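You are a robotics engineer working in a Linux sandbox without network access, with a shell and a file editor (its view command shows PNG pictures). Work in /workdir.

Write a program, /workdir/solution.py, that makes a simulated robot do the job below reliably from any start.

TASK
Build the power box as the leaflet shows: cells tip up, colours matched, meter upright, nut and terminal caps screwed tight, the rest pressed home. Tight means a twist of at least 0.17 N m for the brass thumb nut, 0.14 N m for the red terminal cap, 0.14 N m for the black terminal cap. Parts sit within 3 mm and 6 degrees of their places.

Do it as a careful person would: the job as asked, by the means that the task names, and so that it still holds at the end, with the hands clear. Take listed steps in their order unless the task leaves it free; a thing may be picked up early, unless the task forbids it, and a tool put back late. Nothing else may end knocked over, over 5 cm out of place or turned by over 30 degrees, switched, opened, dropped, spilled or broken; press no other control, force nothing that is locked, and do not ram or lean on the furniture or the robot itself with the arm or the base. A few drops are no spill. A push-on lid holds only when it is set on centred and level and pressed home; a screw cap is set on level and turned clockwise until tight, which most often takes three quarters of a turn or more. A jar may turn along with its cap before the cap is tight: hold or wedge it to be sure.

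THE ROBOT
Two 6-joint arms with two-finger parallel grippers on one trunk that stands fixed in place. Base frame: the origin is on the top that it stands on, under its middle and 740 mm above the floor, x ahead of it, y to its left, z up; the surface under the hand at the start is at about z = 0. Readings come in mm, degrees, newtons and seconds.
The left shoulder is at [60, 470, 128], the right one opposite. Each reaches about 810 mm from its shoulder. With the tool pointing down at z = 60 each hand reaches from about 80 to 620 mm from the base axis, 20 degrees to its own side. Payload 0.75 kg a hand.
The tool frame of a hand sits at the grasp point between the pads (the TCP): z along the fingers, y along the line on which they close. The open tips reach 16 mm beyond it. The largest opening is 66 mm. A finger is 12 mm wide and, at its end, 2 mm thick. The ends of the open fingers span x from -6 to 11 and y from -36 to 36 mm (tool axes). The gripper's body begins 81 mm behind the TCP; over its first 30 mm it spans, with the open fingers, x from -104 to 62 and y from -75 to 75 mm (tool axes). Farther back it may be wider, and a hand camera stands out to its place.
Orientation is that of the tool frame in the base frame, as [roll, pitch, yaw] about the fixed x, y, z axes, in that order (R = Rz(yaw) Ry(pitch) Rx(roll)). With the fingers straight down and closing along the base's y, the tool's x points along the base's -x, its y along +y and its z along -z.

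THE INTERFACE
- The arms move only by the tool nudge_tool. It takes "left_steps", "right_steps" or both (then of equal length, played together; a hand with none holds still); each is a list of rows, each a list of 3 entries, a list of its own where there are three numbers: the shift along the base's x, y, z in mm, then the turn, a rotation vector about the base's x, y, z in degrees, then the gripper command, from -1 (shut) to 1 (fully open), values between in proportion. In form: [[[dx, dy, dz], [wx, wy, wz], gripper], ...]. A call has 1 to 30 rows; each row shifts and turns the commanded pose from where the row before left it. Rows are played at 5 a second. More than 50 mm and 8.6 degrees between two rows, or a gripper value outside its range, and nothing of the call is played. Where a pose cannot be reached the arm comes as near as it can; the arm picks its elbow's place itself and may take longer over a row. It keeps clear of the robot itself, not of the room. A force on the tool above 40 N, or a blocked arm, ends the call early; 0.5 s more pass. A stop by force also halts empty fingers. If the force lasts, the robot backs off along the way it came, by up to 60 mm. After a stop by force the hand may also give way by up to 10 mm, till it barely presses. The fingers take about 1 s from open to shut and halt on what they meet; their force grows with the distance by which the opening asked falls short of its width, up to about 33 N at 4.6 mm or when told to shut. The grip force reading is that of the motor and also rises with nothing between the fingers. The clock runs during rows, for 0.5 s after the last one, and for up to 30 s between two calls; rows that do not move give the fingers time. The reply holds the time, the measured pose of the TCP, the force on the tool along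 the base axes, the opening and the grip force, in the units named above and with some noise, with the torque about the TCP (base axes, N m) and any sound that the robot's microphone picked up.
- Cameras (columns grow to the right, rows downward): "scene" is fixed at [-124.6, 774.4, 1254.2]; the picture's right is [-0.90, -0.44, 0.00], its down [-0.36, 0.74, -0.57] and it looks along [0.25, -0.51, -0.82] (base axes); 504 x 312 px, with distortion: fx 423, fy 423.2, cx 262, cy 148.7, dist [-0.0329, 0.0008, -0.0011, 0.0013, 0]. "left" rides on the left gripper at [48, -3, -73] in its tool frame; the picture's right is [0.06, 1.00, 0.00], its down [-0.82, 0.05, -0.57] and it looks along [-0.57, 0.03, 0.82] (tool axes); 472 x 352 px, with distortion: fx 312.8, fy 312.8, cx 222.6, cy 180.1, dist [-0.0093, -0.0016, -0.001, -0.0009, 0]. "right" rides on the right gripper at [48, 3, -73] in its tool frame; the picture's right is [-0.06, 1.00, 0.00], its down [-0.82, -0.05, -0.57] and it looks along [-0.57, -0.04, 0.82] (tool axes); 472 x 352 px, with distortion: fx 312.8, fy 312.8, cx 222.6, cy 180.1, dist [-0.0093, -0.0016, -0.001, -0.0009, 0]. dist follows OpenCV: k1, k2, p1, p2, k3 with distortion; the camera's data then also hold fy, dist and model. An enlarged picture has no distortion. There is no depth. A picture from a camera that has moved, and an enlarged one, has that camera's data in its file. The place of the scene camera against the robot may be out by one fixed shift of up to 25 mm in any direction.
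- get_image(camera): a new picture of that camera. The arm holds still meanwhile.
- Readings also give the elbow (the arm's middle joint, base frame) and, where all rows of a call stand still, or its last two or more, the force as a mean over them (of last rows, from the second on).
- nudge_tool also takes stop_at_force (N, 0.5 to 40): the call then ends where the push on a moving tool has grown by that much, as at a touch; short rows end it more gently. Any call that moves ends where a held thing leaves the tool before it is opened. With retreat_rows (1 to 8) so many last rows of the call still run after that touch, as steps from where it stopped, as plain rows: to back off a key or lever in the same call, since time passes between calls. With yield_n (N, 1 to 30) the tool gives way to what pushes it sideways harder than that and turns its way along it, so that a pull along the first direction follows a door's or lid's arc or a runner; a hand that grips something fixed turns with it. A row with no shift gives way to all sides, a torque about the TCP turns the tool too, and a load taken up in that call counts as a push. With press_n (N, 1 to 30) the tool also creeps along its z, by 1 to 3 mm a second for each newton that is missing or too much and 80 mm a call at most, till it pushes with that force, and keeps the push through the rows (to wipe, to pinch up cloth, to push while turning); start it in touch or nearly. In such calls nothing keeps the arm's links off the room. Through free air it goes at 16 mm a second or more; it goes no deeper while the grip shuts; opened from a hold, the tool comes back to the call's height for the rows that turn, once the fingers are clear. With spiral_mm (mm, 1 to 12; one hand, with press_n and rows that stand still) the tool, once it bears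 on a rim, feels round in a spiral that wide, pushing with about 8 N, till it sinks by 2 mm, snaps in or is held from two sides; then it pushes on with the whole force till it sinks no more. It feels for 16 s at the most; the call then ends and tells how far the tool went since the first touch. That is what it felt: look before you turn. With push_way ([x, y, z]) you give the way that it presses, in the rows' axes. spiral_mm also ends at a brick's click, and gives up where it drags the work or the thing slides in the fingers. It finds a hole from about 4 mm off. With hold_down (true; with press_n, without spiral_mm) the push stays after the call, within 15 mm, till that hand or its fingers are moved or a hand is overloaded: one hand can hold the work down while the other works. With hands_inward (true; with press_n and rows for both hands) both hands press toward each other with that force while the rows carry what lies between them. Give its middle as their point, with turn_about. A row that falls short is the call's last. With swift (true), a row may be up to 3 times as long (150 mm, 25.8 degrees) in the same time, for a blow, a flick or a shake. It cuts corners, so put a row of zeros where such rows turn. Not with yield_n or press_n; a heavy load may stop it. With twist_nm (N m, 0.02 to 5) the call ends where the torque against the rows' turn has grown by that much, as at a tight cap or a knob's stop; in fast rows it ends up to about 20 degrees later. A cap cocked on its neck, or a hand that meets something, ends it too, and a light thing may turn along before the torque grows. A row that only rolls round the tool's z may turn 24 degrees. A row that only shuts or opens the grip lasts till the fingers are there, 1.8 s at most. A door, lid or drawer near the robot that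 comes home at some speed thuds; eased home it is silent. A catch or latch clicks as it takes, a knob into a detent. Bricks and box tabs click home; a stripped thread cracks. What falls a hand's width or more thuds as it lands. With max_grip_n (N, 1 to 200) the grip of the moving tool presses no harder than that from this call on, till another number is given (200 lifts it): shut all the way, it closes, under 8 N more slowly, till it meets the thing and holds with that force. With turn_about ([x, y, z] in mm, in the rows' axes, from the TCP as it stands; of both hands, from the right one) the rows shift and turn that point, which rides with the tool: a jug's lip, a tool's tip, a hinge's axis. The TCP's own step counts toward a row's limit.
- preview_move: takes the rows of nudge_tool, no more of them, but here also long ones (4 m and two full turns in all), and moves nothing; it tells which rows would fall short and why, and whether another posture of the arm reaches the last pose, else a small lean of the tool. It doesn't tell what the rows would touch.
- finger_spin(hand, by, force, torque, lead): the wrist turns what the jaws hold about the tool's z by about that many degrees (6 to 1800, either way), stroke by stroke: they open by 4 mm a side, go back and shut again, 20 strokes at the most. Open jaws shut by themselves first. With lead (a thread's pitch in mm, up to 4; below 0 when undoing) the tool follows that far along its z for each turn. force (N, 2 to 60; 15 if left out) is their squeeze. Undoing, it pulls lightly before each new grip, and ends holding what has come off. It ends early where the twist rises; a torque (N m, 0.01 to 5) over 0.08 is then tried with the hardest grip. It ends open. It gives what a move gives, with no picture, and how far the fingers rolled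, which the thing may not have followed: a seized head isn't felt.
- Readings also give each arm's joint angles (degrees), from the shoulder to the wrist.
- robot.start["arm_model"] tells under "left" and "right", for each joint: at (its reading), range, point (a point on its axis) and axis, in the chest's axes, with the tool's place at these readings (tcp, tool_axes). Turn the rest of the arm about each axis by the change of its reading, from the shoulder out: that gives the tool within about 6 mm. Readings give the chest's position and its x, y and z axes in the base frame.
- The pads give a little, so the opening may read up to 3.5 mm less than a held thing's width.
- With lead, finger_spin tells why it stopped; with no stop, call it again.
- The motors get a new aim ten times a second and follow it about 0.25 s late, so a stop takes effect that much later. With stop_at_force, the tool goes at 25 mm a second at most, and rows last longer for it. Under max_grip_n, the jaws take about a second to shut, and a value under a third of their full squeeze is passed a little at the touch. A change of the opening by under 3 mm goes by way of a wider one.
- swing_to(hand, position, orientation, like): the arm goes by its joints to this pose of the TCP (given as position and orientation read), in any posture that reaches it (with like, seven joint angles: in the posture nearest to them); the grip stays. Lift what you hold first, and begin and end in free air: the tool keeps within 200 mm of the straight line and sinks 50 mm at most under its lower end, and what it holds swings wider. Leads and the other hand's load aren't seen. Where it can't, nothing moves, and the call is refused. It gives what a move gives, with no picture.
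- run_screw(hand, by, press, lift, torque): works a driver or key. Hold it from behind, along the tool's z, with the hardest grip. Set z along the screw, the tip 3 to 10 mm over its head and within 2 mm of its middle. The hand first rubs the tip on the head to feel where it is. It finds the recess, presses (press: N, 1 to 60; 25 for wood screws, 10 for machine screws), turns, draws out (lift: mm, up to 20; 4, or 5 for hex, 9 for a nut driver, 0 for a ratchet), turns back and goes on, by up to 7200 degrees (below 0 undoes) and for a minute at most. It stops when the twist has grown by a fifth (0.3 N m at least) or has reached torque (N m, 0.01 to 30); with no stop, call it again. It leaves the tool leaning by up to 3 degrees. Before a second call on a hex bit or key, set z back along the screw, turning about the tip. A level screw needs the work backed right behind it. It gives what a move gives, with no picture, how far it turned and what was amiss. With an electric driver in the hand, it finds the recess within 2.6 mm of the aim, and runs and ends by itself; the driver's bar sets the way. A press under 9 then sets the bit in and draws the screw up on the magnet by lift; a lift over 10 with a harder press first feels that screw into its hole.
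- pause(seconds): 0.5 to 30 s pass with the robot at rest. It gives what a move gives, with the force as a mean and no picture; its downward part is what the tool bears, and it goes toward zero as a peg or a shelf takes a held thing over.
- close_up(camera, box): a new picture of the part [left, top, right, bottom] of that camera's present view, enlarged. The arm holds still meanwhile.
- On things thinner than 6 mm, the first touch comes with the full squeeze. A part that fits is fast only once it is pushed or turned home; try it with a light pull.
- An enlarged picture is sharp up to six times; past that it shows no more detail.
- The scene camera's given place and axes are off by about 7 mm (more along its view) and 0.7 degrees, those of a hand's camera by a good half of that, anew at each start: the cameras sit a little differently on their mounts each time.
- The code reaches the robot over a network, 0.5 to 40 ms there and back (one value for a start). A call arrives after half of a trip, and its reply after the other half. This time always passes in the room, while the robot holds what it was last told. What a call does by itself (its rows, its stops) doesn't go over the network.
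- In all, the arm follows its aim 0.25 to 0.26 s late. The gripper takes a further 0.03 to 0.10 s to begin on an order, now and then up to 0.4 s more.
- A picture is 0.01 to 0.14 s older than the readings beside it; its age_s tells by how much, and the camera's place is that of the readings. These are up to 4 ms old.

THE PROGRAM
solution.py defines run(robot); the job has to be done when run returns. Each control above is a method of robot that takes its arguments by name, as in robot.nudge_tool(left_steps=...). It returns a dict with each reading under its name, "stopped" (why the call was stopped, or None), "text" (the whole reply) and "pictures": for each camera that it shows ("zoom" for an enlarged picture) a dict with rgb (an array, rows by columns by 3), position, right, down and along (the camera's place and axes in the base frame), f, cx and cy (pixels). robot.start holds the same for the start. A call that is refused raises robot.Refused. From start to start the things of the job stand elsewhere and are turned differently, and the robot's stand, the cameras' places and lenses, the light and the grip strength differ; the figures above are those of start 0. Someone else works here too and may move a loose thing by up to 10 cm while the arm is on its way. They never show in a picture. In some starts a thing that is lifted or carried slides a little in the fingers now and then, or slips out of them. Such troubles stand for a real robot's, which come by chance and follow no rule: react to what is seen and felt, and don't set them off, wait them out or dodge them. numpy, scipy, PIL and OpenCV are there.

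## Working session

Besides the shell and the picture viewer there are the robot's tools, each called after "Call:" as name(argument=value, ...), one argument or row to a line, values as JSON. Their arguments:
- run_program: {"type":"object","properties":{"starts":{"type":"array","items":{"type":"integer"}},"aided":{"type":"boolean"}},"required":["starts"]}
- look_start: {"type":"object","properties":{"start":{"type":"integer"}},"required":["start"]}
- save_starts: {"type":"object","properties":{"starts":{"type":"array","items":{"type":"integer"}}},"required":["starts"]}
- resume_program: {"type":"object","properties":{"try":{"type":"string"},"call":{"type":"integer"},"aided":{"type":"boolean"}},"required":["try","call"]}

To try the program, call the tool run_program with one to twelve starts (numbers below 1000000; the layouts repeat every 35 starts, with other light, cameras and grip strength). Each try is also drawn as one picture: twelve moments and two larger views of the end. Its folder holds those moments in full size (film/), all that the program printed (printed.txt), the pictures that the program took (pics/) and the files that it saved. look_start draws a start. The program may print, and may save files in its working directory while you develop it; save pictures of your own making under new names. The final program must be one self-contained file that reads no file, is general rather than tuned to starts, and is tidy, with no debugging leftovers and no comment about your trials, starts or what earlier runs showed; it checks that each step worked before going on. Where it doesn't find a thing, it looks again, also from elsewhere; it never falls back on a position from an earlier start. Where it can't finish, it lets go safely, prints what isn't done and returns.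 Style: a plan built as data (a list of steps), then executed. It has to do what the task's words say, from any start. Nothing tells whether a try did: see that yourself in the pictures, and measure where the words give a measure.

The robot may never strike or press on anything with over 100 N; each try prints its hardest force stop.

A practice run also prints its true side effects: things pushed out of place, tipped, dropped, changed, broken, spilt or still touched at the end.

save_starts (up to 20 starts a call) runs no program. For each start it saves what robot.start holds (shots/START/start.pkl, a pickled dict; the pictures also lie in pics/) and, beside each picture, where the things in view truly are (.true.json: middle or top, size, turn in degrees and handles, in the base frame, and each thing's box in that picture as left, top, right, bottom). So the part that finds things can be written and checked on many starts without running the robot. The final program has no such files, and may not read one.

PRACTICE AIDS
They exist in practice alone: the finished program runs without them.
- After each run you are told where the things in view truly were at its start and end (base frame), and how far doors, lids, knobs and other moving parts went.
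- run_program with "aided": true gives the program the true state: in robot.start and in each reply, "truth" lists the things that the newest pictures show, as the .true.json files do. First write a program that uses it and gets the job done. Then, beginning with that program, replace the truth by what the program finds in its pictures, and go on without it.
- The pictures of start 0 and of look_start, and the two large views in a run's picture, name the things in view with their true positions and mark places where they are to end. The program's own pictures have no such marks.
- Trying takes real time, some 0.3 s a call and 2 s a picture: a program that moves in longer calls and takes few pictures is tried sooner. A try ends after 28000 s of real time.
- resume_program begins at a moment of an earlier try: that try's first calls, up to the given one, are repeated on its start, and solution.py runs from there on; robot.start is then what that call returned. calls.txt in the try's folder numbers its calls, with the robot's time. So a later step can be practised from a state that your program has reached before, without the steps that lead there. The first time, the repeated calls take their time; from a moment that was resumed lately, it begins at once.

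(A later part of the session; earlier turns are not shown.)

```bash
cd /workdir && cat src/a_geom.py src/b_shape.py src/c_jaws.py src/f_calib.py
```

```text
# ---------------------------------------------------------------- geometry (mm, degrees)

EX, EY, EZ = np.eye(3)


def rx(a):
    c, s = math.cos(math.radians(a)), math.sin(math.radians(a))
    return np.array([[1, 0, 0], [0, c, -s], [0, s, c]])


def ry(a):
    c, s = math.cos(math.radians(a)), math.sin(math.radians(a))
    return np.array([[c, 0, s], [0, 1, 0], [-s, 0, c]])


def rz(a):
    c, s = math.cos(math.radians(a)), math.sin(math.radians(a))
    return np.array([[c, -s, 0], [s, c, 0], [0, 0, 1]])


def rot(vector):
    return cv2.Rodrigues(np.radians(np.asarray(vector, float)))[0]


def rotvec(R):
    return Rotation.from_matrix(R[:3, :3]).as_rotvec(degrees=True)


def pose(R=None, p=(0, 0, 0)):
    T = np.eye(4)
    if R is not None:
        T[:3, :3] = R
    T[:3, 3] = p
    return T


def nudge(change):
    """The pose given by a shift and a rotation vector."""
    return pose(rot(change[3:]), change[:3])


def shift(x=0.0, y=0.0, z=0.0):
    return pose(p=(x, y, z))


def inv(T):
    return pose(T[:3, :3].T, -T[:3, :3].T @ T[:3, 3])


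def apply(T, points):
    return np.asarray(points, float) @ T[:3, :3].T + T[:3, 3]


def norm(v):
    return np.sqrt(np.sum(np.square(v), axis=-1))


def unit(v):
    v = np.asarray(v, float)
    return v / (norm(v)[..., None] + 1e-12)


def wrap(a, period=360.0):
    return (a + period / 2) % period - period / 2


def heading(v):
    return math.degrees(math.atan2(v[1], v[0]))


def angle(a, b):
    return math.degrees(math.acos(np.clip(unit(a) @ unit(b), -1, 1)))


def swing(a, b):
    """The smallest rotation that takes direction a to direction b."""
    return rot(unit(np.cross(a, b)) * angle(a, b))


def about(R, point):
    """The motion that turns everything by R about a point."""
    return pose(R, point - R @ point)


def blend(A, B, t):
    return pose(rot(t * rotvec(B[:3, :3] @ A[:3, :3].T)) @ A[:3, :3], (1 - t) * A[:3, 3] + t * B[:3, 3])


def gap(A, B):
    """Shift and turn that lead from pose A to pose B."""
    return B[:3, 3] - A[:3, 3], rotvec(B[:3, :3] @ A[:3, :3].T)


# ---------------------------------------------------------------- arm kinematics

HANDS = ("left", "right")
SENSE = {"left": np.array([-1, 1, 1, -1, 1, -1]), "right": np.ones(6)}
SHOULDER = {"left": np.array([60.0, 470.0, 127.8]), "right": np.array([60.0, -470.0, 127.8])}
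UPPER_ARM, ELBOW_BEND, FOREARM, HAND_LENGTH = 305.7, 11.27, 300.0, 199.4
JOINT_LOW = np.array([-135, -45, 32, -150, 14, -168.0])
JOINT_HIGH = np.array([135, 64, 166, 150, 121, 168.0])
DOWN = ry(180)
HAND_BALLS = np.array([(0, 32, -12, 16), (0, -32, -12, 16), (0, 24, -69, 42), (0, -24, -69, 42), (-102, 0, -138, 27),
                       (0, 0, -180, 61)])
TRUNK_POSTS = np.array([(65, 470, 32, 118), (65, -470, 32, 118), (-24, 0, 83, 59), (-54, 0, 600, 21)])


def links(hand, q):
    """Elbow, wrist and tool pose at the given joint angles."""
    R = rz(q[0])
    elbow = SHOULDER[hand] + R @ ry(q[1] + ELBOW_BEND)[:, 2] * UPPER_ARM
    R = R @ ry(q[1] + q[2])
    wrist = elbow + R[:, 2] * FOREARM
    R = R @ rz(q[3]) @ ry(q[4]) @ rz(q[5])
    return elbow, wrist, pose(R, wrist + R[:, 2] * HAND_LENGTH)


def fk(hand, q):
    return links(hand, q)[2]


def ik(hand, T):
    """Joint angles for one tool pose or an array of them; out of reach, the elbow comes out straight."""
    w = T[..., :3, 3] - HAND_LENGTH * T[..., :3, 2] - SHOULDER[hand]
    reach = norm(w)
    inner = np.arccos(np.clip((UPPER_ARM ** 2 + reach ** 2 - FOREARM ** 2) / (2 * UPPER_ARM * reach), -1, 1))
    bend = np.arccos(np.clip((reach ** 2 - UPPER_ARM ** 2 - FOREARM ** 2) / (2 * UPPER_ARM * FOREARM), -1, 1))
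    waist, upper = np.arctan2(w[..., 1], w[..., 0]), np.arccos(w[..., 2] / reach) - inner
    c, s, cf, sf = (f(a)[..., None] for a in (waist, upper + bend) for f in (np.cos, np.sin))
    out, y = c * T[..., 0, :3] + s * T[..., 1, :3], c * T[..., 1, :3] - s * T[..., 0, :3]
    x, z = cf * out - sf * T[..., 2, :3], sf * out + cf * T[..., 2, :3]
    wrist = np.arctan2(y[..., 2], x[..., 2]), np.arccos(np.clip(z[..., 2], -1, 1)), np.arctan2(z[..., 1], -z[..., 0])
    return np.degrees(np.stack([waist, upper, bend, *wrist], -1)) + [0, -ELBOW_BEND, ELBOW_BEND, 0, 0, 0]


def trunk_room(tools):
    """How far tool poses keep from what the robot guards as its own body."""
    balls = HAND_BALLS[:, :3] @ tools[..., :3, :3].swapaxes(-1, -2) + tools[..., None, :3, 3]
    ways = np.maximum(balls[..., None, :] - TRUNK_POSTS[:, :3], [-np.inf, -np.inf, 0])
    return (norm(ways) - HAND_BALLS[:, 3:] - TRUNK_POSTS[:, 3]).min((-1, -2))


# ---------------------------------------------------------------- shapes made of upright prisms

Prism = namedtuple("Prism", "round x y a b z0 z1 colour bevel holes")


def box(x, y, length, width, z0=0, z1=0, colour=None, bevel=0.0, holes=()):
    return Prism(False, x, y, length / 2, width / 2, z0, z1, colour, bevel, holes)


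def disc(x, y, diameter, z0=0, z1=0, colour=None, bevel=0.0, holes=()):
    return Prism(True, x, y, diameter / 2, diameter / 2, z0, z1, colour, bevel, holes)


class Shape:
    """A solid that can be hit by rays, measured against points and asked for its edges."""

    def __init__(self, *prisms):
        self.prisms = prisms
        self.owners = [i for i, p in enumerate(prisms) for _ in p.holes]
        outlines = list(prisms) + [h for p in prisms for h in p.holes]
        self.round = np.array([p.round for p in outlines])
        self.plan = np.array([(p.x, p.y, p.a, p.b) for p in outlines], float)
        self.heights = np.array([(p.z0, p.z1) for p in prisms], float)
        self.colours = np.array([p.colour or (np.nan,) * 3 for p in prisms], float)
        self.low = np.min([(p.x - p.a, p.y - p.b, p.z0) for p in prisms], axis=0)
        self.high = np.max([(p.x + p.a, p.y + p.b, p.z1) for p in prisms], axis=0)
        self.middle, self.radius = (self.low + self.high) / 2, norm(self.high - self.low) / 2
        self.corners = np.array(list(itertools.product(*zip(self.low, self.high))))
        self.samples = {}

    def cast(self, eye, rays):
        """For each ray the depth of its first hit, the prism hit, and whether on a flat end."""
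        rays = np.where(np.abs(rays) < 1e-9, 1e-9, rays).T
        enter = np.empty((len(self.plan), rays.shape[1]))
        leave = np.empty_like(enter)
        x, y, a, b = (self.plan[~self.round] - [eye[0], eye[1], 0, 0]).T[:, :, None]
        tx, ty, wx, wy = x / rays[0], y / rays[1], a / np.abs(rays[0]), b / np.abs(rays[1])
        enter[~self.round], leave[~self.round] = np.maximum(tx - wx, ty - wy), np.minimum(tx + wx, ty + wy)
        x, y, a, b = (self.plan[self.round] - [eye[0], eye[1], 0, 0]).T[:, :, None]
        flat = rays[0] ** 2 + rays[1] ** 2
        t = (x * rays[0] + y * rays[1]) / flat
        w = t * t - (x * x + y * y - a * a) / flat
        w = np.where(w > 0, np.sqrt(np.abs(w)), -1.0)
        enter[self.round], leave[self.round] = t - w, t + w
        n = len(self.prisms)
        tz = (self.heights.mean(1) - eye[2])[:, None] / rays[2]
        wz = np.diff(self.heights) / 2 / np.abs(rays[2])
        near, far = np.maximum(enter[:n], tz - wz), np.minimum(leave[:n], tz + wz)
        for hole, i in enumerate(self.owners, n):
            near[i] = np.where((enter[hole] <= near[i]) & (near[i] < leave[hole]), leave[hole], near[i])
        near[(near > far) | (near < 0)] = np.inf
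        hit, each = near.argmin(0), np.arange(rays.shape[1])
        return near[hit, each], hit, near[hit, each] == (tz - wz)[hit, each]

    def distance(self, points):
        """Distance of each point from the solid, holes ignored; below 0 inside."""
        n = len(self.prisms)
        x, y, a, b = self.plan[:n].T[:, :, None]
        dx, dy = np.abs(points[:, 0] - x), np.abs(points[:, 1] - y)
        square = np.hypot(np.maximum(dx - a, 0), np.maximum(dy - b, 0)) + np.minimum(np.maximum(dx - a, dy - b), 0)
        side = np.where(self.round[:n, None], np.hypot(dx, dy) - a, square)
        up = np.abs(points[:, 2] - self.heights.mean(1)[:, None]) - np.diff(self.heights) / 2
        return (np.hypot(np.maximum(side, 0), np.maximum(up, 0)) + np.minimum(np.maximum(side, up), 0)).min(0)

    def cloud(self):
        """Points on the tops and walls, close enough together to keep a finger out."""
        points = []
        for p in (p for p in self.prisms if p.z1 - p.z0 > 0.5):
            step = 5.0 if max(p.a, p.b) < 45 else 9.0
            xs, ys = (np.linspace(-half, half, int(2 * half / step) + 2) for half in (p.a, p.b))
            top = np.array(list(itertools.product(xs, ys)))
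            rim = top[(np.abs(top) > [p.a - 0.01, p.b - 0.01]).any(1)]
            if p.round:
                rim = np.array([rz(a)[:2, 0] for a in np.linspace(0, 360, int(p.a) + 5, endpoint=False)]) * p.a
                top = np.vstack([rim, top[norm(top) < p.a - 2]])
            layers = [(top, p.z1)] + [(rim, z) for z in np.arange(p.z1 - 2 * step, p.z0 - 0.1, -2 * step)]
            points += [np.column_stack([flat + [p.x, p.y], np.full(len(flat), z)]) for flat, z in layers]
        return np.concatenate(points)

    def creases(self, spacing):
        """Points on all rims and corners: place, direction, the two face normals and the bevel."""
        if spacing not in self.samples:
            rows = []

            def line(start, way, length, n1, n2, bevel):
                count = max(2, int(length / spacing + 0.37))
                rows.extend([*(start + way * length * (i + 1) / (count + 1)), *way, *n1, *n2, bevel]
                            for i in range(count))

            for p in self.prisms:
                ends = [(p.z1, EZ)] + ([(p.z0, -EZ)] if p.z1 - p.z0 > 1.5 else [])
                for o, out in [(p, 1)] + [(h, -1) for h in p.holes]:
                    c = np.array([o.x, o.y, 0.0])
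                    if o.round:
                        count = max(10, int(2 * math.pi * o.a / spacing + 0.37))
                        for (z, up), i in itertools.product(ends, range(count)):
                            n, t, _ = rz(360 * i / count).T
                            rows.append([*(c + n * o.a + EZ * z), *t, *(n * out), *up, o.bevel])
                        continue
                    for n, t, a, b in ((EX, EY, o.a, o.b), (EY, -EX, o.b, o.a), (-EX, -EY, o.a, o.b), (-EY, EX, o.b, o.a)):
                        for z, up in ends:
                            line(c + n * a - t * b + EZ * z, t, 2 * b, n * out, up, o.bevel)
                        if p.z1 - p.z0 > 4:
                            line(c + n * a + t * b + EZ * p.z0, EZ, p.z1 - p.z0, n * out, t * out, o.bevel)
            self.samples[spacing] = np.array(rows)
        return self.samples[spacing]

    def edges(self, eye, spacing):
        """Edge points as seen from the eye: place just outside, place on the bevel, direction."""
        rows = self.creases(spacing)
        sharp, way, n1, n2, bevel = rows[:, :3], rows[:, 3:6], rows[:, 6:9], rows[:, 9:12], rows[:, 12:]
        front1, front2 = np.sum((eye - sharp) * n1, 1) > 0, np.sum((eye - sharp) * n2, 1) > 0
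        out = unit(np.cross(way, eye - sharp))
        out *= np.sign(np.sum(out * (n1 + n2), 1))[:, None]
        out = np.where((front1 & front2)[:, None], unit(n1 + n2), out)
        seen = front1 | front2
        found = [((sharp + 0.02 * (n1 + n2))[seen], (sharp + bevel * (out - n1 - n2))[seen], way[seen])]
        for p in self.prisms:
            away = math.hypot(eye[0] - p.x, eye[1] - p.y)
            if p.round and p.z1 - p.z0 > 3 and away > p.a * 1.05:
                count = max(2, int((p.z1 - p.z0) / spacing + 0.37))
                axis = np.array([p.x, p.y, 0]) + np.linspace(p.z0, p.z1, count + 2)[1:-1, None] * EZ
                for side in (1, -1):
                    turn = heading(eye - axis[0]) + side * math.degrees(math.acos(p.a / away))
                    out = rz(turn)[:, 0]
                    found.append((axis + out * (p.a + 0.02), axis + out * p.a, np.tile(EZ, (count, 1))))
        return [np.concatenate(column) for column in zip(*found)]


# ---------------------------------------------------------------- the gripper, in its tool frame

WIDEST, TIP = 66.0, 16.0
PAD = np.array([2.5, 0, 11])    # where the fingers press
SIGHT = unit(PAD - [48, 0, -73])  # the way from the camera to there


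class Jaws:
    """The two fingers at some opening, as their own camera sees them."""

    middle, radius = np.zeros(3), 50.0

    def __init__(self, opening):
        pad = opening / 2 - 0.1
        self.front, self.back, self.outer = np.array([[8.5, pad, TIP], [-1.5, pad, TIP], [8.5, pad + 1.6, TIP]])
        self.outer_way, self.back_way = np.array([0.189, 0.472, -1]), np.array([-0.363, 0.101, -1])

    def rims(self):
        """Points on the fingers' outline, its direction there and the step of tone across it."""
        points, ways = [], []
        for a, b, count in ((self.outer + 30 * self.outer_way, self.outer, 30), (self.outer, self.front, 2),
                            (self.front, self.back, 14), (self.back, self.back + 45 * self.back_way, 30)):
            line, way = np.linspace(a, b, count + 2)[1:-1], np.tile(unit(b - a), (count, 1))
            points += [line, line * [1, -1, 1]]
            ways += [way, way * [-1, 1, -1]]
        points = np.concatenate(points)
        return points, np.concatenate(ways), np.tile([1.0, 0.2, 0.3], (len(points), 1))

    def hulls(self):
        """The corners of each finger."""
        corners = np.array([(x, y, TIP - depth) for depth in (0, 62)
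                            for x, y in itertools.product(*zip((self.outer + depth * self.outer_way)[:2],
                                                               (self.back + depth * self.back_way)[:2]))])
        return corners, corners * [1, -1, 1]


def gripper_distance(points, opening):
    """Roughly how far points of the tool frame are from the gripper; below 0 inside."""
    def most(*values):
        return functools.reduce(np.maximum, values)

    x, y, back = points[..., 0], np.abs(points[..., 1]), TIP - points[..., 2]
    out = y - opening / 2
    finger = most(-back, back - 90, x - 9 - 0.19 * back, np.minimum(-6 - x, -2 - 0.37 * back - x) * 0.95,
                  np.abs(x) - 25, -out, (out - 2.2 - 0.48 * back) * 0.9, out - 29)
    rail = most(84 - back, back - 130, np.abs(x) - 22, y - 78)
    bracket = most(95 - back, back - 165, -106 - x, x, y - 30)
    camera = most(86 - back, back - 125, -x, x - 64, y - 25)
    wrist = most(97 - back, back - 255, np.abs(x) - 42, y - 48)
    return -most(-finger, -rail, -bracket, -camera, -wrist)


BODY_CORNERS = np.array([(x, y * side, z) for side in (-1, 1) for x, y, z in (
    (-106, 30, -79), (-106, 30, -149), (64, 25, -70), (64, 25, -109), (22, 78, -68), (-22, 78, -68),
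    (42, 48, -239), (-42, 48, -239))], float)
TIP_CORNERS = np.array([(-2.5, 0, TIP), (8.5, 0, TIP)])


# ---------------------------------------------------------------- calibration of the arms from their own pictures

ERROR_SIZES = np.array([1.2, 0.8, 1.0, 4.0, 2.0, 4.0, 0.7, 0.6, 0.8, 0.15, 0.15, 0.15, 4.0, 4.0, 4.0, 0.5, 0.5, 0.5])


def whitener(information, floor):
    """The matrix that turns a miss of a pose into standard deviations, with at least the floor's uncertainty."""
    covariance = np.linalg.inv(information + 1e-6 * np.eye(6)) + np.linalg.inv(floor)
    return np.linalg.cholesky(np.linalg.inv(covariance)).T


def calibrate_mount(arm, views):
    """Finds where the camera sits from where it sees the fingers."""
    views = [view.placed(arm.given_mount, masked=False) for view in views]
    starts = [np.eye(4)] + [slid(view, Jaws, np.eye(4), 11)[0] for view in views[:3]]
    best = max((fit(views, Jaws, np.eye(4), spread(5, 0.5), reaches=(16, 10, 5, 3), start=T) for T in starts),
               key=lambda found: found.score)
    arm.errors[12:] = change_between(np.eye(4), inv(best.T), Jaws.middle)
    arm.mount_seen = arm.errors[12:].copy(), whitener(best.information, spread(0.1, 0.15))
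    LOG("mount", arm.hand, best.score, arm.errors[12:])  #DBG
    return best.score > 0.35


def calibrate_joints(arms, sightings, base):
    """Adjusts the arms' errors till all sightings agree on one base that stands level; returns its pose."""
    def misses(x):
        errors = dict(zip(arms, x[:36].reshape(2, 18)))
        T = pose(rz(x[38]), (x[36], x[37], 0))
        rows = [errors[arm] / ERROR_SIZES for arm in arms] + [(x[36:] - first[36:]) / 100]
        rows += [arm.mount_seen[1] @ (errors[arm][12:] - arm.mount_seen[0]) for arm in arms]
        for arm, q, seen, white in sightings:
            camera = arm.tool_at(q, errors[arm]) @ arm.mount(errors[arm])
            miss = white @ change_between(seen, inv(camera) @ T, BASE.middle)
            rows.append(miss / (1 + miss @ miss / 25) ** 0.25)
        return np.concatenate(rows)

    first = np.concatenate([*(arm.errors for arm in arms), base[:2, 3], [heading(base[:, 0])]])
    result = least_squares(misses, first, max_nfev=12, xtol=1e-4)
    for arm, errors in zip(arms, result.x[:36].reshape(2, 18)):
        arm.errors = errors
    DBG["calib"] = norm(result.fun[51:].reshape(-1, 6))  #DBG
    return pose(rz(result.x[38]), (*result.x[36:38], 0))


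def sight_base(view, base, rough):
    """The base's pose in the camera's frame with its certainty, or None."""
    arm = view.arm
    arm.adopt(view)
    starts = [slid(view, BASE, about(rz(turn), base[:3, 3]) @ base, 60 if rough else 8)
              for turn in ((-10, -5, 0, 5, 10) if rough else (0,))]
    start = max(starts, key=lambda found: found[1])[0]
    found = fit([view], BASE, start, spread(20, 4), reaches=(14, 10, 7, 5, 3) if rough else (7, 4, 3))
    LOG("sight", arm.hand, view.number, found.score, found.count)  #DBG
    if found.score < 0.42 or found.count < 150:
        return None
    frame = np.kron(np.eye(2), view.camera[:3, :3])
    return arm, view.q, inv(view.camera) @ found.T, whitener(frame.T @ found.information @ frame, spread(0.5, 0.1))
```

```bash
cd /workdir && cat src/d_vision.py; cat dev.py lg st taps v.py build.sh
```

```text
# ---------------------------------------------------------------- pictures and model fitting

PIXEL_ORIGIN = 0.5
TONE_AXES = np.array([[1 / 3, 1 / 3, 1 / 3], [1.0, -1.0, 0.0], [0.45, 0.45, -0.9]], np.float32)
PAINTS = [BLUE, RED, YELLOW, ORANGE, GREEN, BLACK, OLIVE, WHITE, CARD, WOOD]
UNSEEN = len(PAINTS)


def tone(rgb):
    """Log brightness and two colour differences, the latter nearly free of shadows."""
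    return np.log(np.asarray(rgb, np.float32) + 12) @ TONE_AXES.T


def paint(rgb):
    """Sorts white balanced colours by paint, as places in PAINTS."""
    light, red, warm = np.moveaxis(tone(rgb), -1, 0)
    rules = [warm < -0.1, (red > 0.36) & (warm < 1.08 * red), (warm > 0.6) & (warm > 2.3 * red) & (red > 0), red > 0.4,
             (red < -0.13) & (warm > 0.5 * red + 0.08), (light < 3.65) | (light + 2 * warm < 4.6) & (warm < 0.3),
             (warm - 4 * red > 0.2) & (red < 0.03) & (warm > 0.18), warm < 0.17, (red < 0.125) | (warm < 0.26), light > 0]
    return np.select(rules, range(len(PAINTS)), UNSEEN).astype(np.uint8)


class View:
    """One picture without distortion, its camera's pose, and a mask of what the fingers hide."""

    def __init__(self, picture, camera=None):
        self.rgb, self.f = np.ascontiguousarray(picture["rgb"]), picture["f"]
        self.centre = np.array([picture["cx"], picture["cy"]]) - PIXEL_ORIGIN
        self.size = np.array(self.rgb.shape[1::-1])
        u, _, v = np.linalg.svd(np.column_stack([picture[k] for k in ("right", "down", "along")]))
        self.read = pose(u @ v, picture["position"])
        self.camera = self.read if camera is None else camera
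        self.hidden = np.zeros(self.rgb.shape[:2], np.uint8)
        self.smooth = cv2.GaussianBlur(self.rgb.astype(np.float32), (0, 0), 0.8)
        self.tones = {}

    def tone(self, blur):
        if blur not in self.tones:
            self.tones[blur] = tone(cv2.GaussianBlur(self.rgb.astype(np.float32), (0, 0), blur))
        return self.tones[blur]

    def placed(self, camera, masked=True):
        """The same picture with its camera's pose given in another frame."""
        other = copy.copy(self)
        other.camera, other.hidden = camera, self.hidden * masked
        return other

    def project(self, points):
        local = apply(inv(self.camera), points)
        return local[..., :2] / np.maximum(local[..., 2:], 1.0) * self.f + self.centre

    def rays(self, pixels):
        flat = (np.asarray(pixels, float) - self.centre) / self.f
        return np.concatenate([flat, np.ones_like(flat[..., :1])], -1) @ self.camera[:3, :3].T

    def on_level(self, pixels, z):
        """Where the pixels' rays meet the level plane at height z."""
        rays, eye = self.rays(pixels), self.camera[:3, 3]
        return eye + rays * ((z - eye[2]) / np.minimum(rays[..., 2:], -1e-3))

    def shows(self, pixels, border=3):
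        u, v = np.clip(np.round(pixels), 0, self.size - 1).astype(int).T
        return np.all((pixels > border) & (pixels < self.size - 1 - border), axis=-1) & (self.hidden[v, u] == 0)

    def scale(self, point):
        """Pixels for each mm at a point."""
        return self.f / max(apply(inv(self.camera), point)[2], 20.0)


def sample(image, pixels):
    return cv2.remap(image, pixels.astype(np.float32), None, cv2.INTER_LINEAR, borderMode=cv2.BORDER_REPLICATE)


def render(bodies, eye, rays):
    """Depth, shaded colour and body number along each ray; bodies are (shape, pose) pairs."""
    depth, colour, owner = np.full(len(rays), np.inf), np.full((len(rays), 3), np.nan), np.full(len(rays), -1)
    ways = unit(rays)
    for number, (shape, T) in enumerate(bodies):
        middle = apply(T, shape.middle) - eye
        some = np.flatnonzero(middle @ middle - (ways @ middle) ** 2 < shape.radius ** 2)
        if len(some):
            t, prism, flat = shape.cast(apply(inv(T), eye), rays[some] @ T[:3, :3])
            first = t < depth[some]
            light = np.where(flat[first], 0.65 + 0.35 * abs(T[2, 2]), 0.9 - 0.25 * abs(T[2, 2]))
            some = some[first]
            depth[some], colour[some], owner[some] = t[first], shape.colours[prism[first]] * light[:, None], number
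    return depth, colour, owner


def outline_of(view, shape, T, others=(), ground=WOOD, pitch=7.0):
    """The edges of a body that the view should show, about pitch pixels apart."""
    if shape is Jaws:
        return Outline(view, *Jaws(view.opening).rims(), T)
    eye, bodies = view.camera[:3, 3], [(shape, T), *others]
    spacing = 1.5 ** round(math.log(max(pitch / view.scale(apply(T, shape.middle)), 0.7), 1.5))
    outside, points, ways = shape.edges(apply(inv(T), eye), spacing)
    rays = apply(T, outside) - eye
    across = np.cross(unit(rays), ways @ T[:3, :3].T)
    keep = view.shows(view.project(rays + eye)) & (norm(across) > 0.2)
    keep[keep] = (1 - render(bodies, eye, rays[keep])[0]) * norm(rays[keep]) < 0.3
    points, ways, rays, across = points[keep], ways[keep], rays[keep], unit(across[keep])
    far = norm(rays)
    aside = across * np.maximum(0.1, 0.6 * far / view.f)[:, None]
    depth, colour, _ = render(bodies, eye, np.concatenate([rays - aside, rays + aside]))
    if ground is not None:
        colour[np.isinf(depth)] = ground
    step = np.diff(tone(colour).reshape(2, len(rays), 3), axis=0)[0]
    solid = (depth.reshape(2, len(rays)) - 1) * far < 1 + 6 * norm(aside)
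    keep = solid.any(0) & ~((norm(step) < 0.05) & solid.all(0))
    return Outline(view, points[keep], ways[keep], step[keep], T)


class Outline:
    """Edge points of one body in one view, with the change of tone that is expected across each."""

    def __init__(self, view, points, ways, step, T):
        keep = view.shows(view.project(apply(T, points)))
        self.view, self.points, self.ways, step = view, points[keep], ways[keep], step[keep]
        self.signed, coloured = norm(step) > 0.2, norm(step[:, 1:]) > 0.35
        self.stress = np.where(coloured[:, None], [0.5, 1, 1], 1).astype(np.float32)[:, None]
        self.step = np.where(self.signed[:, None], unit(step * self.stress[:, 0]), 0.0).astype(np.float32)
        self.weight = np.where(self.signed, np.where(coloured, 1.5, 1.0), np.where(np.isnan(step[:, 0]), 1.0, 0.3))

    def pixels(self, T):
        """Pixel and unit normal of each point."""
        at = self.view.project(apply(T, self.points))
        along = unit(self.view.project(apply(T, self.points + 0.1 * self.ways)) - at)
        return at, np.column_stack([-along[:, 1], along[:, 0]])

    def strength(self, slope, blur):
        """How well slopes of tone (points by places by 3) look like these edges, as a step of tone."""
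        slope = slope * self.stress
        size = norm(slope) + 1e-6
        along = np.maximum(np.sum(slope * self.step[:, None], -1), 0)
        return np.where(self.signed[:, None], along * np.minimum(1.5 * along / size, 1), size) * 2.5 * math.hypot(blur, 1.2)

    def seek(self, T, reach):
        """Up to three edges near each point: their offsets along its normal and their worth from 0 to 1."""
        at, normal = self.pixels(T)
        offsets = np.arange(-reach - 2, reach + 3.0)
        grid = at[:, None] + normal[:, None] * offsets[:, None]
        side = normal[:, None, ::-1] * [1.6, -1.6]
        smooth = self.view.smooth
        rgb = (sample(smooth, grid) + sample(smooth, grid + side) + sample(smooth, grid - side)) / 3
        level = cv2.blur(rgb, (9, 1), borderType=cv2.BORDER_REPLICATE) + 12
        change = (rgb[:, 2:] - rgb[:, :-2]) / 2
        strength = self.strength(change / level[:, 1:-1] @ TONE_AXES.T, 0.8)
        steep = norm(change @ TONE_AXES.T)
        left, mid, right = steep[:, :-2], steep[:, 1:-1], steep[:, 2:]
        worth = np.where((mid >= left) & (mid > right), strength[:, 1:-1] ** 2, 0)
        worth = worth / (worth + 0.22 ** 2)
        place = offsets[2:-2] + 0.5 * (right - left) / np.maximum(2 * mid - left - right, 1e-6)
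        best = np.argsort(-worth, axis=1)[:, :3]
        return at, normal, np.take_along_axis(place, best, 1), np.take_along_axis(worth, best, 1)

    def slide(self, T, reach):
        """The shift in the picture, up to reach pixels, under which the edges fit best, and how well."""
        at, normal = self.pixels(T)
        stride = max(1.5, reach / 14)
        blur = 1.2 if stride < 2.5 else 2.5
        steps = np.arange(-reach, reach + 0.1, stride)
        shifts = np.stack(np.meshgrid(steps, steps), -1).reshape(-1, 2)
        grid, image = at[:, None] + shifts, self.view.tone(blur)
        slope = (sample(image, grid + normal[:, None]) - sample(image, grid - normal[:, None])) / 2
        worth = self.strength(slope, blur) ** 2
        score = self.weight @ (worth / (worth + 0.4 ** 2)) / self.weight.sum()
        best = np.argmax(score * (1 - 0.1 * (norm(shifts) / reach) ** 2))
        return shifts[best], score[best]


Fit = namedtuple("Fit", "T score count information")


def spread(shifts, turns, axes=np.eye(3)):
    """Information on a pose whose shifts and turns along the given axes are known that well."""
    frame = np.kron(np.eye(2), axes[:3, :3])
    return frame @ np.diag(np.concatenate([np.ones(3) * shifts, np.ones(3) * turns]) ** -2.0) @ frame.T


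def moved(T, pivot, change):
    """The pose after a shift and a turn (six numbers) about a point of its body."""
    return shift(*change[:3]) @ about(rot(change[3:]), apply(T, pivot)) @ T


def change_between(A, B, pivot):
    return np.concatenate([apply(B, pivot) - apply(A, pivot), gap(A, B)[1]])


def edge_slopes(view, points, normals, pivot):
    """Pixels that each edge point moves along its normal for each mm and degree that its body moves."""
    R = view.camera[:3, :3]
    local = (points - view.camera[:3, 3]) @ R
    depth = local[:, 2:]
    push = np.column_stack([normals, -np.sum(normals * local[:, :2], 1) / depth[:, 0]]) * (view.f / depth) @ R.T
    return np.column_stack([push, np.radians(np.cross(points - pivot, push))])


def fit(views, shape, guess, prior, others=(), reaches=(10, 5, 3), ground=WOOD, start=None, pitch=7.0):
    """The pose near a guess at which the shape's edges lie on edges of the pictures."""
    T, score, count, seen = (guess if start is None else start), 0.0, 0, np.zeros((6, 6))
    for reach in reaches:
        outlines = [o for o in (outline_of(v, shape, T, others, ground, pitch) for v in views) if len(o.points) > 5]
        if not outlines:
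            return Fit(T, 0.0, 0, np.zeros((6, 6)))
        sought = [o.seek(T, reach) for o in outlines]
        weights = np.concatenate([o.weight for o in outlines])
        worth = np.concatenate([s[3] for s in sought])
        count = len(weights)
        for width in np.maximum(reach * np.array([0.6, 0.45, 0.3, 0.2]), 0.8):
            misses = np.concatenate([place - np.sum((o.view.project(apply(T, o.points)) - at) * normal, 1)[:, None]
                                     for o, (at, normal, place, _) in zip(outlines, sought)])
            J = np.concatenate([edge_slopes(o.view, apply(T, o.points), s[1], apply(T, shape.middle))
                                for o, s in zip(outlines, sought)])
            share = worth * np.exp(-0.5 * np.minimum((misses / width) ** 2, 60))
            share *= (weights / (share.sum(1) + 0.25))[:, None] / (width ** 2 * max(1.0, count / 150))
            seen = J.T @ (J * share.sum(1)[:, None])
            pull = J.T @ np.sum(share * misses, 1) + prior @ change_between(T, guess, shape.middle)
            T = moved(T, shape.middle, np.linalg.solve(seen + prior, pull))
        score = weights @ np.max(worth * np.exp(-0.5 * np.minimum((misses / 1.3) ** 2, 60)), 1) / weights.sum()
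    return Fit(T, score, count, seen)


def slid(view, shape, T, reach, others=(), ground=WOOD):
    """The pose moved across the view, by up to reach mm, to where its edges fit best, and how well."""
    middle = apply(T, shape.middle)
    scale = view.scale(middle)
    outline = outline_of(view, shape, T, others, ground, max(8.0, shape.radius * scale / 10))
    if len(outline.points) < 8:
        return T, 0.0
    pixels, score = outline.slide(T, max(3.0, reach * scale))
    return shift(*(view.camera[:3, :2] @ pixels / scale)) @ T, score


import pickle,time,json,glob,os,sys
from PIL import Image
from plot import panel,grid
for f in ['head','x_debug']+sorted(os.path.basename(p)[:-3] for p in glob.glob('/workdir/src/[a-m]_*.py')):
    exec(compile(open(f'/workdir/src/{f}.py').read(),f'src/{f}.py','exec'))
DBG['quiet']=True
def load_views(run,tags=None):
    out=[];f=open(f'/workdir/runs/{run}/views.pkl','rb');n=-1
    while True:
        try: d=pickle.load(f)
        except EOFError: return out
        n+=1
        if tags and not (d['tag'] in tags if not callable(tags) else tags(d,n)): continue
        d['rgb']=cv2.imdecode(d['png'],1);v=View(d);v.number=n
        for k in('q','opening','hand','errors','given','call','tag'): setattr(v,k,d[k])
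        v.arm=arm_of(v);v.arm.adopt(v);out.append(v)
def arm_of(v):
    a=Arm.__new__(Arm);a.hand=v.hand;a.errors=v.errors.copy();a.given_mount=v.given;a.q=v.q;a.opening=v.opening;a.side=1 if v.hand=='left' else -1;a.held=a.hold=None;a.grip=66;return a
def truth(n):
    seen={}
    for c in ['scene','left','right']:
        for t in json.load(open(f'/workdir/shots/{n if os.path.exists(f"/workdir/shots/{n}") else n%35}/pics/000_{c}.true.json'))['things']: seen[(t['name'],tuple(t['centre']))]=t
    return list(seen.values())
def sheet(ims,cols,out='/tmp/a.png',w=None):
    h=max(i.shape[0] for i in ims);ww=max(i.shape[1] for i in ims)
    M=np.zeros((h*((len(ims)+cols-1)//cols),ww*cols,3),np.uint8)
    for k,i in enumerate(ims): M[h*(k//cols):h*(k//cols)+i.shape[0],ww*(k%cols):ww*(k%cols)+i.shape[1]]=i
    if w: M=cv2.resize(M,None,fx=w/M.shape[1],fy=w/M.shape[1],interpolation=cv2.INTER_AREA)
    Image.fromarray(M).save(out)
def draw(view,shape,T,img=None,k=1,others=(),text=None,gamma=.7):
    if img is None: img=cv2.resize((255*(view.rgb/255.)**gamma).astype(np.uint8),None,fx=k,fy=k)
    if text: cv2.putText(img,text,(3,14),0,.5,(255,255,0),1,cv2.LINE_AA)
    if shape is None: return img
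    o=outline_of(view,shape,T,others,pitch=5)
    if len(o.points)==0: return img
    for p,s in zip((o.pixels(T)[0]+.5)*k-.5,o.signed):
        cv2.circle(img,(int(p[0]*16),int(p[1]*16)),10,(0,255,255) if s else (255,0,255),-1,cv2.LINE_AA,4)
    return img
S11=[0,1,2,3,4,7,10,14,20,27,29,30]
def bundle(build,par,free,obs,iters=8,reach=(8,6,4,4,3,3,3,3),sig=3.,priors=None):
    """obs: list of [views,T]"""
    par=dict(par);p0=dict(par);T0=[o[1].copy() for o in obs]
    for it in range(iters):
        rc=reach[min(it,len(reach)-1)]
        sh=build(**par);n=len(free);N=n+6*len(obs)
        shs=[build(**{**par,k:par[k]+1e-4}) for k in free]
        H=np.zeros((N,N));g=np.zeros(N);sc=[]
        for i,ob in enumerate(obs):
            vs,T=ob
            for v in vs:
                o=outline_of(v,sh,T,pitch=5)
                if len(o.points)<5: continue
                eye=apply(inv(T),v.camera[:3,3]);sp=1.5 ** round(math.log(max(5/v.scale(apply(T,sh.middle)),0.7),1.5))
                allp=sh.edges(eye,sp)[1]
                from scipy.spatial import cKDTree
                idx=cKDTree(allp).query(o.points)[1]
                at,nrm,place,worth=o.seek(T,rc);w=max(.8,rc*.35)
                share=worth*np.exp(-.5*(place/w)**2);share*=(o.weight/(share.sum(1)+.25))[:,None]/w**2
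                J=np.zeros((len(at),N))
                J[:,n+6*i:n+6*i+6]=edge_slopes(v,apply(T,o.points),nrm,apply(T,sh.middle))
                for j,s2 in enumerate(shs):
                    e=s2.edges(eye,sp)[1]
                    if len(e)==len(allp): J[:,j]=np.sum((v.project(apply(T,e[idx]))-at)*nrm,1)/1e-4
                J[np.abs(J)>500]=0
                H+=J.T@(J*share.sum(1)[:,None]);g+=J.T@np.sum(share*place,1)
                sc.append(o.weight@np.max(worth*np.exp(-.5*(place/1.3)**2),1)/o.weight.sum())
            P=spread(30,10) if priors is None else priors
            s_=slice(n+6*i,n+6*i+6);H[s_,s_]+=P;g[s_]+=P@change_between(T,T0[i],sh.middle)
        for j,k in enumerate(free): H[j,j]+=1/sig**2;g[j]+=(p0[k]-par[k])/sig**2
        d=np.linalg.solve(H,g)
        for j,k in enumerate(free): par[k]+=d[j]
        for i,ob in enumerate(obs): ob[1]=moved(ob[1],sh.middle,d[n+6*i:n+6*i+6])
    sd=np.sqrt(np.diag(np.linalg.inv(H)))
    print('score %.2f'%np.mean(sc),' '.join(f'{k}={par[k]:.1f}' for j,k in enumerate(free)))
    return par
def defaults(f):
    import inspect
    return {k:v.default for k,v in inspect.signature(f).parameters.items()}
def fits(run): return {(n,k):T for n,k,T in each(f'/workdir/runs/{run}/fits.pkl')}
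def show(run,numbers,cols=3,k=1,w=None,ret=False,overlay=True):
    F=fits(run) if os.path.exists(f'/workdir/runs/{run}/fits.pkl') else {};ims=[]
    for v in load_views(run,lambda d,n:n in numbers):
        im=draw(v,None,None,k=k,text=f'{run[4:]} #{v.number} {v.tag}')
        for (n,name),T in F.items():
            if n==v.number and overlay: draw(v,KINDS[name].shape,T,im,k=k)
        ims.append(im)
    if ret: return ims
    sheet(ims,cols,w=w)
def flat(v,T,z,half=20,k=10,gridstep=5):
    g=np.arange(-half*k,half*k)/k;X,Y=np.meshgrid(g,-g)
    im=sample((255*(v.rgb/255.)**.7).astype(np.uint8),v.project(apply(T,np.dstack([X,Y,X*0+z]))))
    for a in range(0,2*half*k,gridstep*k):
        for b in range(0,2*half*k,gridstep*k): cv2.circle(im,(a,b),2 if a==b==half*k else 1,(255,0,255),-1)
    return im
exec(open('/workdir/src/x_truth.py').read())
S14=[0,1,3,4,5,6,8,9,10,11]
def scene_data(run):
    """calibrated full views of the untouched table, and the true things"""
    s=int(run.split('start')[1])
    if run.startswith('011'):
        V=[v for v in load_views(run,['survey','finger']) if v.f<400];E=dict(zip(HANDS,pickle.load(open('cal11.pkl','rb'))[s][0]))
    else:
        A=load_views(run);E={v.hand:v.errors for v in A if np.abs(v.errors).max()>0};V=[v for v in A[:28] if v.f<400 and v.hand in E]
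    for v in V: v.arm.errors=E[v.hand].copy();v.arm.adopt(v)
    for h in HANDS:
        W=[v for v in V if v.hand==h];g=W and white_balance(W)
        for v in W: v.arm.gains=g
    T=[t for t in map(thing_from_truth,truth(s)) if t];b=T[0]
    d=[v.on_level(v.project(apply(S,b.shape.middle)),b.middle[2])-b.middle for v in V for S,sc in [slid(v,b.shape,b.T,14)] if sc>.35]
    f=fit(V,b.shape,shift(*np.median(d,0))@b.T,spread((5,5,.1),(.1,.1,.1)),reaches=(4,3));d=f.T[:3,3]-b.T[:3,3]
    for t in T: t.T=shift(*d)@t.T
    return V,T
RUNS=[f'011_start{s}' for s in S11]
def tiles(s):
    V=load_views(f'011_start{s}',['tile']);E=dict(zip(HANDS,pickle.load(open('cal11.pkl','rb'))[s][0]))
    for v in V: v.arm.errors=E[v.hand].copy();v.arm.adopt(v)
    return V
S19=[37,38,40,42,43,47,48,55,56,61,63,64]
def survey_data(s,run='019'):
    base,G=pickle.load(open(f'runs/{run}_start{s}/base.pkl','rb'));out=[]
    for v in load_views(f'{run}_start{s}'):
        v.arm.gains=G[v.hand]
        if not np.abs(v.errors[:6]).max(): continue
        if v.f<320: out.append((v,[]))
        else: out[-1][1].append(v)
    T=[t for t in map(thing_from_truth,truth(s)) if t];d=base[:3,3]-T[0].T[:3,3]
    for t in T: t.T=shift(*d)@t.T
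    return base,out,T
def state(run,call):
    d=[d for d in each(f'/workdir/runs/{run}/states.pkl') if d['calls']<=call][-1]
    arms=[Arm.__new__(Arm) for _ in range(2)];B=Bench(arms)
    T=B.things=[Thing(KINDS[t['kind']],t['own']) for t in d['things']];get=lambda i:None if i is None else T[i]
    for t,s in zip(T,d['things']): vars(t).update(s,kind=t.kind,carrier=get(s['carrier']))
    vars(B).update(d['bench'])
    for a,s in zip(arms,d['arms']): a.wall=250 if s['hand']=='left' else -470-B.low[1];vars(a).update(s,held=get(s['held']))
    return B
#!/bin/bash
# lg run [from-pattern] [to-pattern]: log without settle noise; Q=1 drops the calls that hold no news
sed -E 's/ +(left|right) joints allow[^]]*\]//g; s/> nudge_ \{.(l|r)(eft|ight)_steps.: /> \1{/; s/ \/? ?stops so far.*//; s/ +/ /g' /workdir/runs/$1/log.txt | sed -n "/${2:-calib}/,/${3:-NEVER}/{p;/${3:-NEVER}/q}" | awk '/ settle /{s=1;next} s&&/ > /&&!/STOP|heard/{s=0;next} {s=0;print}' | grep -v -E "${X:-witness}" | awk -v q=${Q:-0} '!(q&&/ > /&&!/STOP|heard/)' | cut -c1-${W:-200}
#!/bin/bash
# st RUNPREFIX : one line a step: taps, troubles
for d in runs/$1*; do echo -n "${d#runs/}: "; awk '/=====/{printf "| %s%s@%s ",substr($5,1,3),substr($6,1,1),$1} /SUNK/{printf "t"} /spiralled/{printf "S"} / put /{printf "P"} /PRESSED/{printf "p"} / stroke [0-9]+ /{printf "w"} / survey /{printf "?"} /heard: pop/{printf "(pop)"} /heard: thud/{printf "(thud)"} /crack/{printf "(CRACK)"} /passed its limit/&&!/TROUBLE|GAVE/{printf "(F)"} /TROUBLE/{s=$0;sub(/.*TROUBLE (the )?/,"",s);printf "[%s:%s]",$1,substr(s,1,ENVIRON["W"]?ENVIRON["W"]:26)} /GAVE UP/{printf "GAVEUP"} END{print " end@"$1}' $d/log.txt; done
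#!/bin/bash
for d in runs/$1*; do awk -v d=${d#*start} -v m=${2:-3} 'function out(){if(n>=m)print d,name,"ray",ray,s;n=0;s=""} /=====|TROUBLE/{out()} / route /{ray=$(NF-2)" "$(NF-1)" "$NF;gsub(/[^-0-9. ]/,"",ray)} /SUNK/{l=$0;sub(/.*\[/,"",l);split(l,a," ");name=$4;n++;s=s" ("a[1]","a[2]" "int(a[3]+.5)")"} END{out()}' $d/log.txt; done
exec(open('/workdir/dev.py').read())
ims=[]
for a in sys.argv[2:]:
    r,ns=a.split(':');ov=not ns.endswith('n');ims+=show(r.replace('_','_start'),[int(n) for n in ns.rstrip('n').split(',')],ret=True,overlay=ov)
c=int(sys.argv[1]);sheet(ims,c,w=min(1400,472*c))
#!/bin/bash
# dev build: build.sh tail.py
cd /workdir; cat src/head.py src/x_debug.py src/[a-m]_*.py src/x_truth.py $1 > solution.py; python3 -m py_compile solution.py
```

```bash
cd /workdir && ./st 025; awk '$1>=372 && $1<=440' runs/025_start14/log.txt | grep -v -E ' settle | > nudge' | cut -c1-220 | head -40
```

```text
025_start1: ?| redf@187 Pt| bluf@238 t| yelf@273 ttttSttttp| rel@425 tt| rel@471 ttttt| cha@549 PttttStp| hoo@659 tpp end@710
025_start10: ?| hoo@125 tp| kno@164 ttttStt(F)t(F)(F)(F)t(pop)(F)(F)(F)t[326:right arm was stopped: out][327:there is no place to lay t][328:there is no place to lay t][329:there is no place to lay t][330:there is no place to lay t][330:there is no place to lay t][330:there is no place to lay t]GAVEUP end@330
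025_start13: ?| hoo@133 ttp| kno@189 [193:knob is not where it was s]?[219:knob cannot be brought to ]P[239:knob cannot be brought to ]P[259:knob cannot be brought to ]Pttt| out@334 tp| met@385 t| redc@412 ttttStttttSttt[582:red cap did not go in]P[593:red cap is not where it wa]?ttt(pop)twwwww| blac@744 tt(pop)tw(pop)w(pop)ww(pop)wp end@886
025_start14: ?| redf@145 t| bluf@178 tt| yelf@223 t| rel@249 t| rel@277 PttttSt| cha@372 P[395:no free way for the right ]P[410:no free way for the right ]P[433:no free way for the right ](F)P[452:no free way for the right ]P[467:no free way for the right ]P[486:no free way for the right ]P[501:no free way for the right ]GAVEUPP| hoo@510 tpp end@557
025_start18: ?| cel@165 t| cel@197 t| cel@232 [239:cell slipped out of the fi]?t| cel@283 t| cel@312 [320:cell slipped out of the fi]?t| cel@357 P[374:cell is not where it was s]?(F)[395:left arm was stopped: stop][402:cell is not between the fi][408:cell is not between the fi](F)[413:left arm was stopped: stop][420:cell is not between the fi](F)[425:left arm was stopped: stop]GAVEUP| pla@426 ttttSt| nut@497 ttwwwwwww end@606
025_start2: ?| cel@112 t| cel@141 [148:cell slipped out of the fi]?t| cel@183 t| cel@210 t| cel@242 t| cel@272 t| pla@304 Ptt| nut@360 [363:nut is not where it was se]?tttwwwwwww end@501
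025_start20: ?| redf@190 ttttStttttSttt[390:red fuse did not go in]PttttSt| bluf@476 ttttp| yelf@587 [599:yellow fuse cannot be brou]Ptttttttp| rel@730 t| rel@761 ??[1007:no relay was found][1007:no relay was found][1007:no relay was found][1007:no relay was found][1007:no relay was found][1007:no relay was found][1007:no relay was found]GAVEUP| cha@1007 ??[1266:no charger was found][1266:no charger was found][1266:no charger was found][1266:no charger was found][1266:no charger was found][1266:no charger was found][1266:no charger was found]GAVEUP| hoo@1266 tpp end@1321
025_start26: ?| cel@196 t| cel@225 t| cel@262 [270:cell slipped out of the fi]?t| cel@328 t| cel@362 [371:cell slipped out of the fi]?P[399:cell slipped out of the fi]?Pt| cel@595 ??[861:no cell was found][861:no cell was found][861:no cell was found][861:no cell was found][861:no cell was found][861:no cell was found][861:no cell was found]GAVEUP| pla@861 t| nut@894 twwwwwww end@990
025_start32: ?| redf@205 t| bluf@240 t| yelf@273 t| rel@303 t| rel@338 ttt| cha@405 PPtttp| hoo@487 tpp end@538
025_start4: ?| hoo@129 tp| kno@171 tt| out@224 t| met@255 t| redc@282 ttttSt(pop)wwwww| blac@440 [443:black cap is not where it ]?[603:left arm was stopped: out ]ttttStttttSttt[823:black cap did not go in]Ptt(pop)wwwwwp end@954
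025_start5: ?| cel@148 t| cel@180 t| cel@215 ttttt| cel@287 t| cel@322 tt| cel@374 t| pla@403 Pt| nut@443 twwwwwww end@547
025_start8: ?| hoo@110 tp| kno@155 t| out@192 t| met@230 tp| redc@282 tttttt[401:right arm was stopped: out](pop)[402:there is no place to lay t][403:there is no place to lay t][404:there is no place to lay t][405:there is no place to lay t][406:there is no place to lay t][407:there is no place to lay t]GAVEUP end@407
 372  360.0   INSPECT relay view 171 0.72 186 [0.8 0.8 0.4 | 2.5 -2.4 0.3] ['snap']
 372  360.0   TRUTH relay [-0.08 -0.52 -0.05] yaw 93.0 tilt 2 [22.0, 59.0] carrier [347.0, -127.0, 53.0] -178.0
 372  360.0 ===== 13 charger
 372  360.0 route charger 145 [('left', '[78.7 185.9 18.2 | 179.3 -3.1 51.0]', '[116.6 92.2 18.8 | 180.0 -4.0 120.0]'), ('right', '[119.1 88.0 19.7 | -180.0 45.0 -60.0]', '[89.9 -274.2 41.1 | 180.0 -45.0 -30.0]'), ('righ
 372  360.0 route charger 138 [('left', '[94.9 206.0 18.4 | -179.2 -27.9 -129.4]', '[124.8 100.7 55.6 | 180.0 63.0 30.0]'), ('left', '[102.6 116.5 51.4 | -180.0 -54.0 -60.0]', '[270.9 -115.0 72.4 | -180.0 36.0 91.4]')]
 372  360.0 route charger 145 [('left', '[78.7 185.9 18.2 | 179.3 -3.1 51.0]', '[116.6 92.2 18.8 | 180.0 -4.0 120.0]'), ('right', '[119.1 88.0 19.7 | -180.0 45.0 -60.0]', '[89.9 -274.2 41.1 | 180.0 -45.0 -30.0]'), ('righ
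 372  360.0   travel right [ -0. -12.  95.  15.  90. -90.] level 100 slack 1.13
 373  365.3   travel left [-87.72  -1.96 127.62   4.03  60.51  36.76] level 100 slack 10.9
 375  368.4   locate charger view 172 0.71 0.92 known 0.53 best charger 0.77 [-0.25 -0.99  0.06  1.34 -1.1  -0.19]
 379  371.9   between view 173 0.72 0.95 [-0.09 -0.32 -0.14  0.26  0.04 -0.06]
 380  373.4   gripped 54.1 of 55
 380  373.4   travel left [-79.93  16.48 105.88  -1.03  65.97 -21.63] level 0 slack 10.05
 382  376.4   gauge view 174 0.52 302 [ 0.02  0.12  0.01  0.13 -0.08 -0.05] loose 0.52 [ 0.02  0.12 -0.02  0.14 -0.04 -0.06]
 385  379.6    sink 8.94 left 1.93 bearing 3.13
 385  379.6   put [92.0 80.7 6.8 | 42.0 89.6 72.2] [91.2 81.2 8.0 | -30.0 90.0 0.0]
 387  381.9 route charger 117 [('right', '[119.8 87.4 19.7 | -180.0 45.0 -60.0]', '[89.9 -274.2 41.1 | 180.0 -45.0 -30.0]'), ('right', '[112.4 -258.5 51.4 | 180.0 -54.0 -120.0]', '[271.7 -151.8 72.5 | 180.0 36.0 -88.7]')
 387  381.9 route charger 117 [('right', '[119.8 87.4 19.7 | -180.0 45.0 -60.0]', '[89.9 -274.2 41.1 | 180.0 -45.0 -30.0]'), ('right', '[112.4 -258.5 51.4 | 180.0 -54.0 -120.0]', '[271.7 -151.8 72.5 | 180.0 36.0 -88.7]')
 387  381.9   travel left [  0. -12.  95. -15.  90.  90.] level 0 slack 12.0
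 388  386.5   travel right [ 71.51  28.28  97.31  60.9   38.58 -91.11] level 0 slack 4.87
 390  390.4   locate charger view 175 0.61 1.0 known 0.77 best charger 0.67 [ 0.    1.56 -0.27  0.27 -0.29 -0.4 ]
 394  394.8   between view 176 0.39 0.94 [-0.36  0.08  0.08  0.09  0.04 -0.09]
 395  396.6   gripped 54.1 of 55
 395  396.6   travel right [109.42   3.07 132.65 -27.27  82.13 -24.83] level 290 slack -17.04
 395  396.6 TROUBLE no free way for the right arm
 396  398.0   travel right [ 74.06  31.82  92.    60.02  38.21 -87.72] level 0 slack 12.0
 398  399.4   gauge view 177 0.38 262 [ 0.65 -0.54  0.33 -0.06 -0.59  0.12] loose 0.5 [-5.32  5.87 -3.57 -0.03 22.44  0.92]
 401  404.8    sink 19.35 left 19.74 bearing 23.37
 401  404.8   put [92.7 86.0 24.1 | -42.3 -88.2 -107.7] [91.2 81.2 8.0 | -150.0 -90.0 0.0]
 403  408.4 route charger 112 [('right', '[120.6 92.7 19.7 | -180.0 45.0 -60.0]', '[89.9 -274.2 41.1 | 180.0 -45.0 -30.0]'), ('right', '[112.4 -258.5 51.4 | 180.0 -54.0 -120.0]', '[271.7 -151.8 72.5 | 180.0 36.0 -88.7]')
 403  408.4 route charger 112 [('right', '[120.6 92.7 19.7 | -180.0 45.0 -60.0]', '[89.9 -274.2 41.1 | 180.0 -45.0 -30.0]'), ('right', '[112.4 -258.5 51.4 | 180.0 -54.0 -120.0]', '[271.7 -151.8 72.5 | 180.0 36.0 -88.7]')
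 403  408.4   travel right [ 71.65  29.08  95.87  60.2   38.8  -90.12] level 70 slack 8.21
 405  411.6   locate charger view 178 0.6 1.0 known 0.77 best charger 0.66 [ 3.65  6.19 -0.34  0.19 -0.23  2.35]
 409  415.2   between view 179 0.4 0.94 [-0.15  0.38 -0.08  0.27 -0.03 -0.32]
 410  416.8   gripped 54.1 of 55
 410  416.8   travel right [109.75   2.89 132.86 -27.8   81.93 -24.71] level 290 slack -15.28
 410  416.8 TROUBLE no free way for the right arm
 411  418.2   travel right [ 74.21  31.56  92.4   60.05  37.26 -87.92] level 0 slack 12.0
 413  419.6   gauge view 180 0.36 261 [ 0.14 -1.42  0.05  0.23 -0.51  0.88] loose 0.51 [-6.08  4.63 -3.95 -0.07 21.98  0.64]
 419  427.2    sink 19.26 left 19.75 bearing 21.37
 419  427.2   put [93.4 85.7 24.3 | -49.0 -88.4 -101.4] [91.2 81.2 8.0 | -150.0 -90.0 0.0]
```

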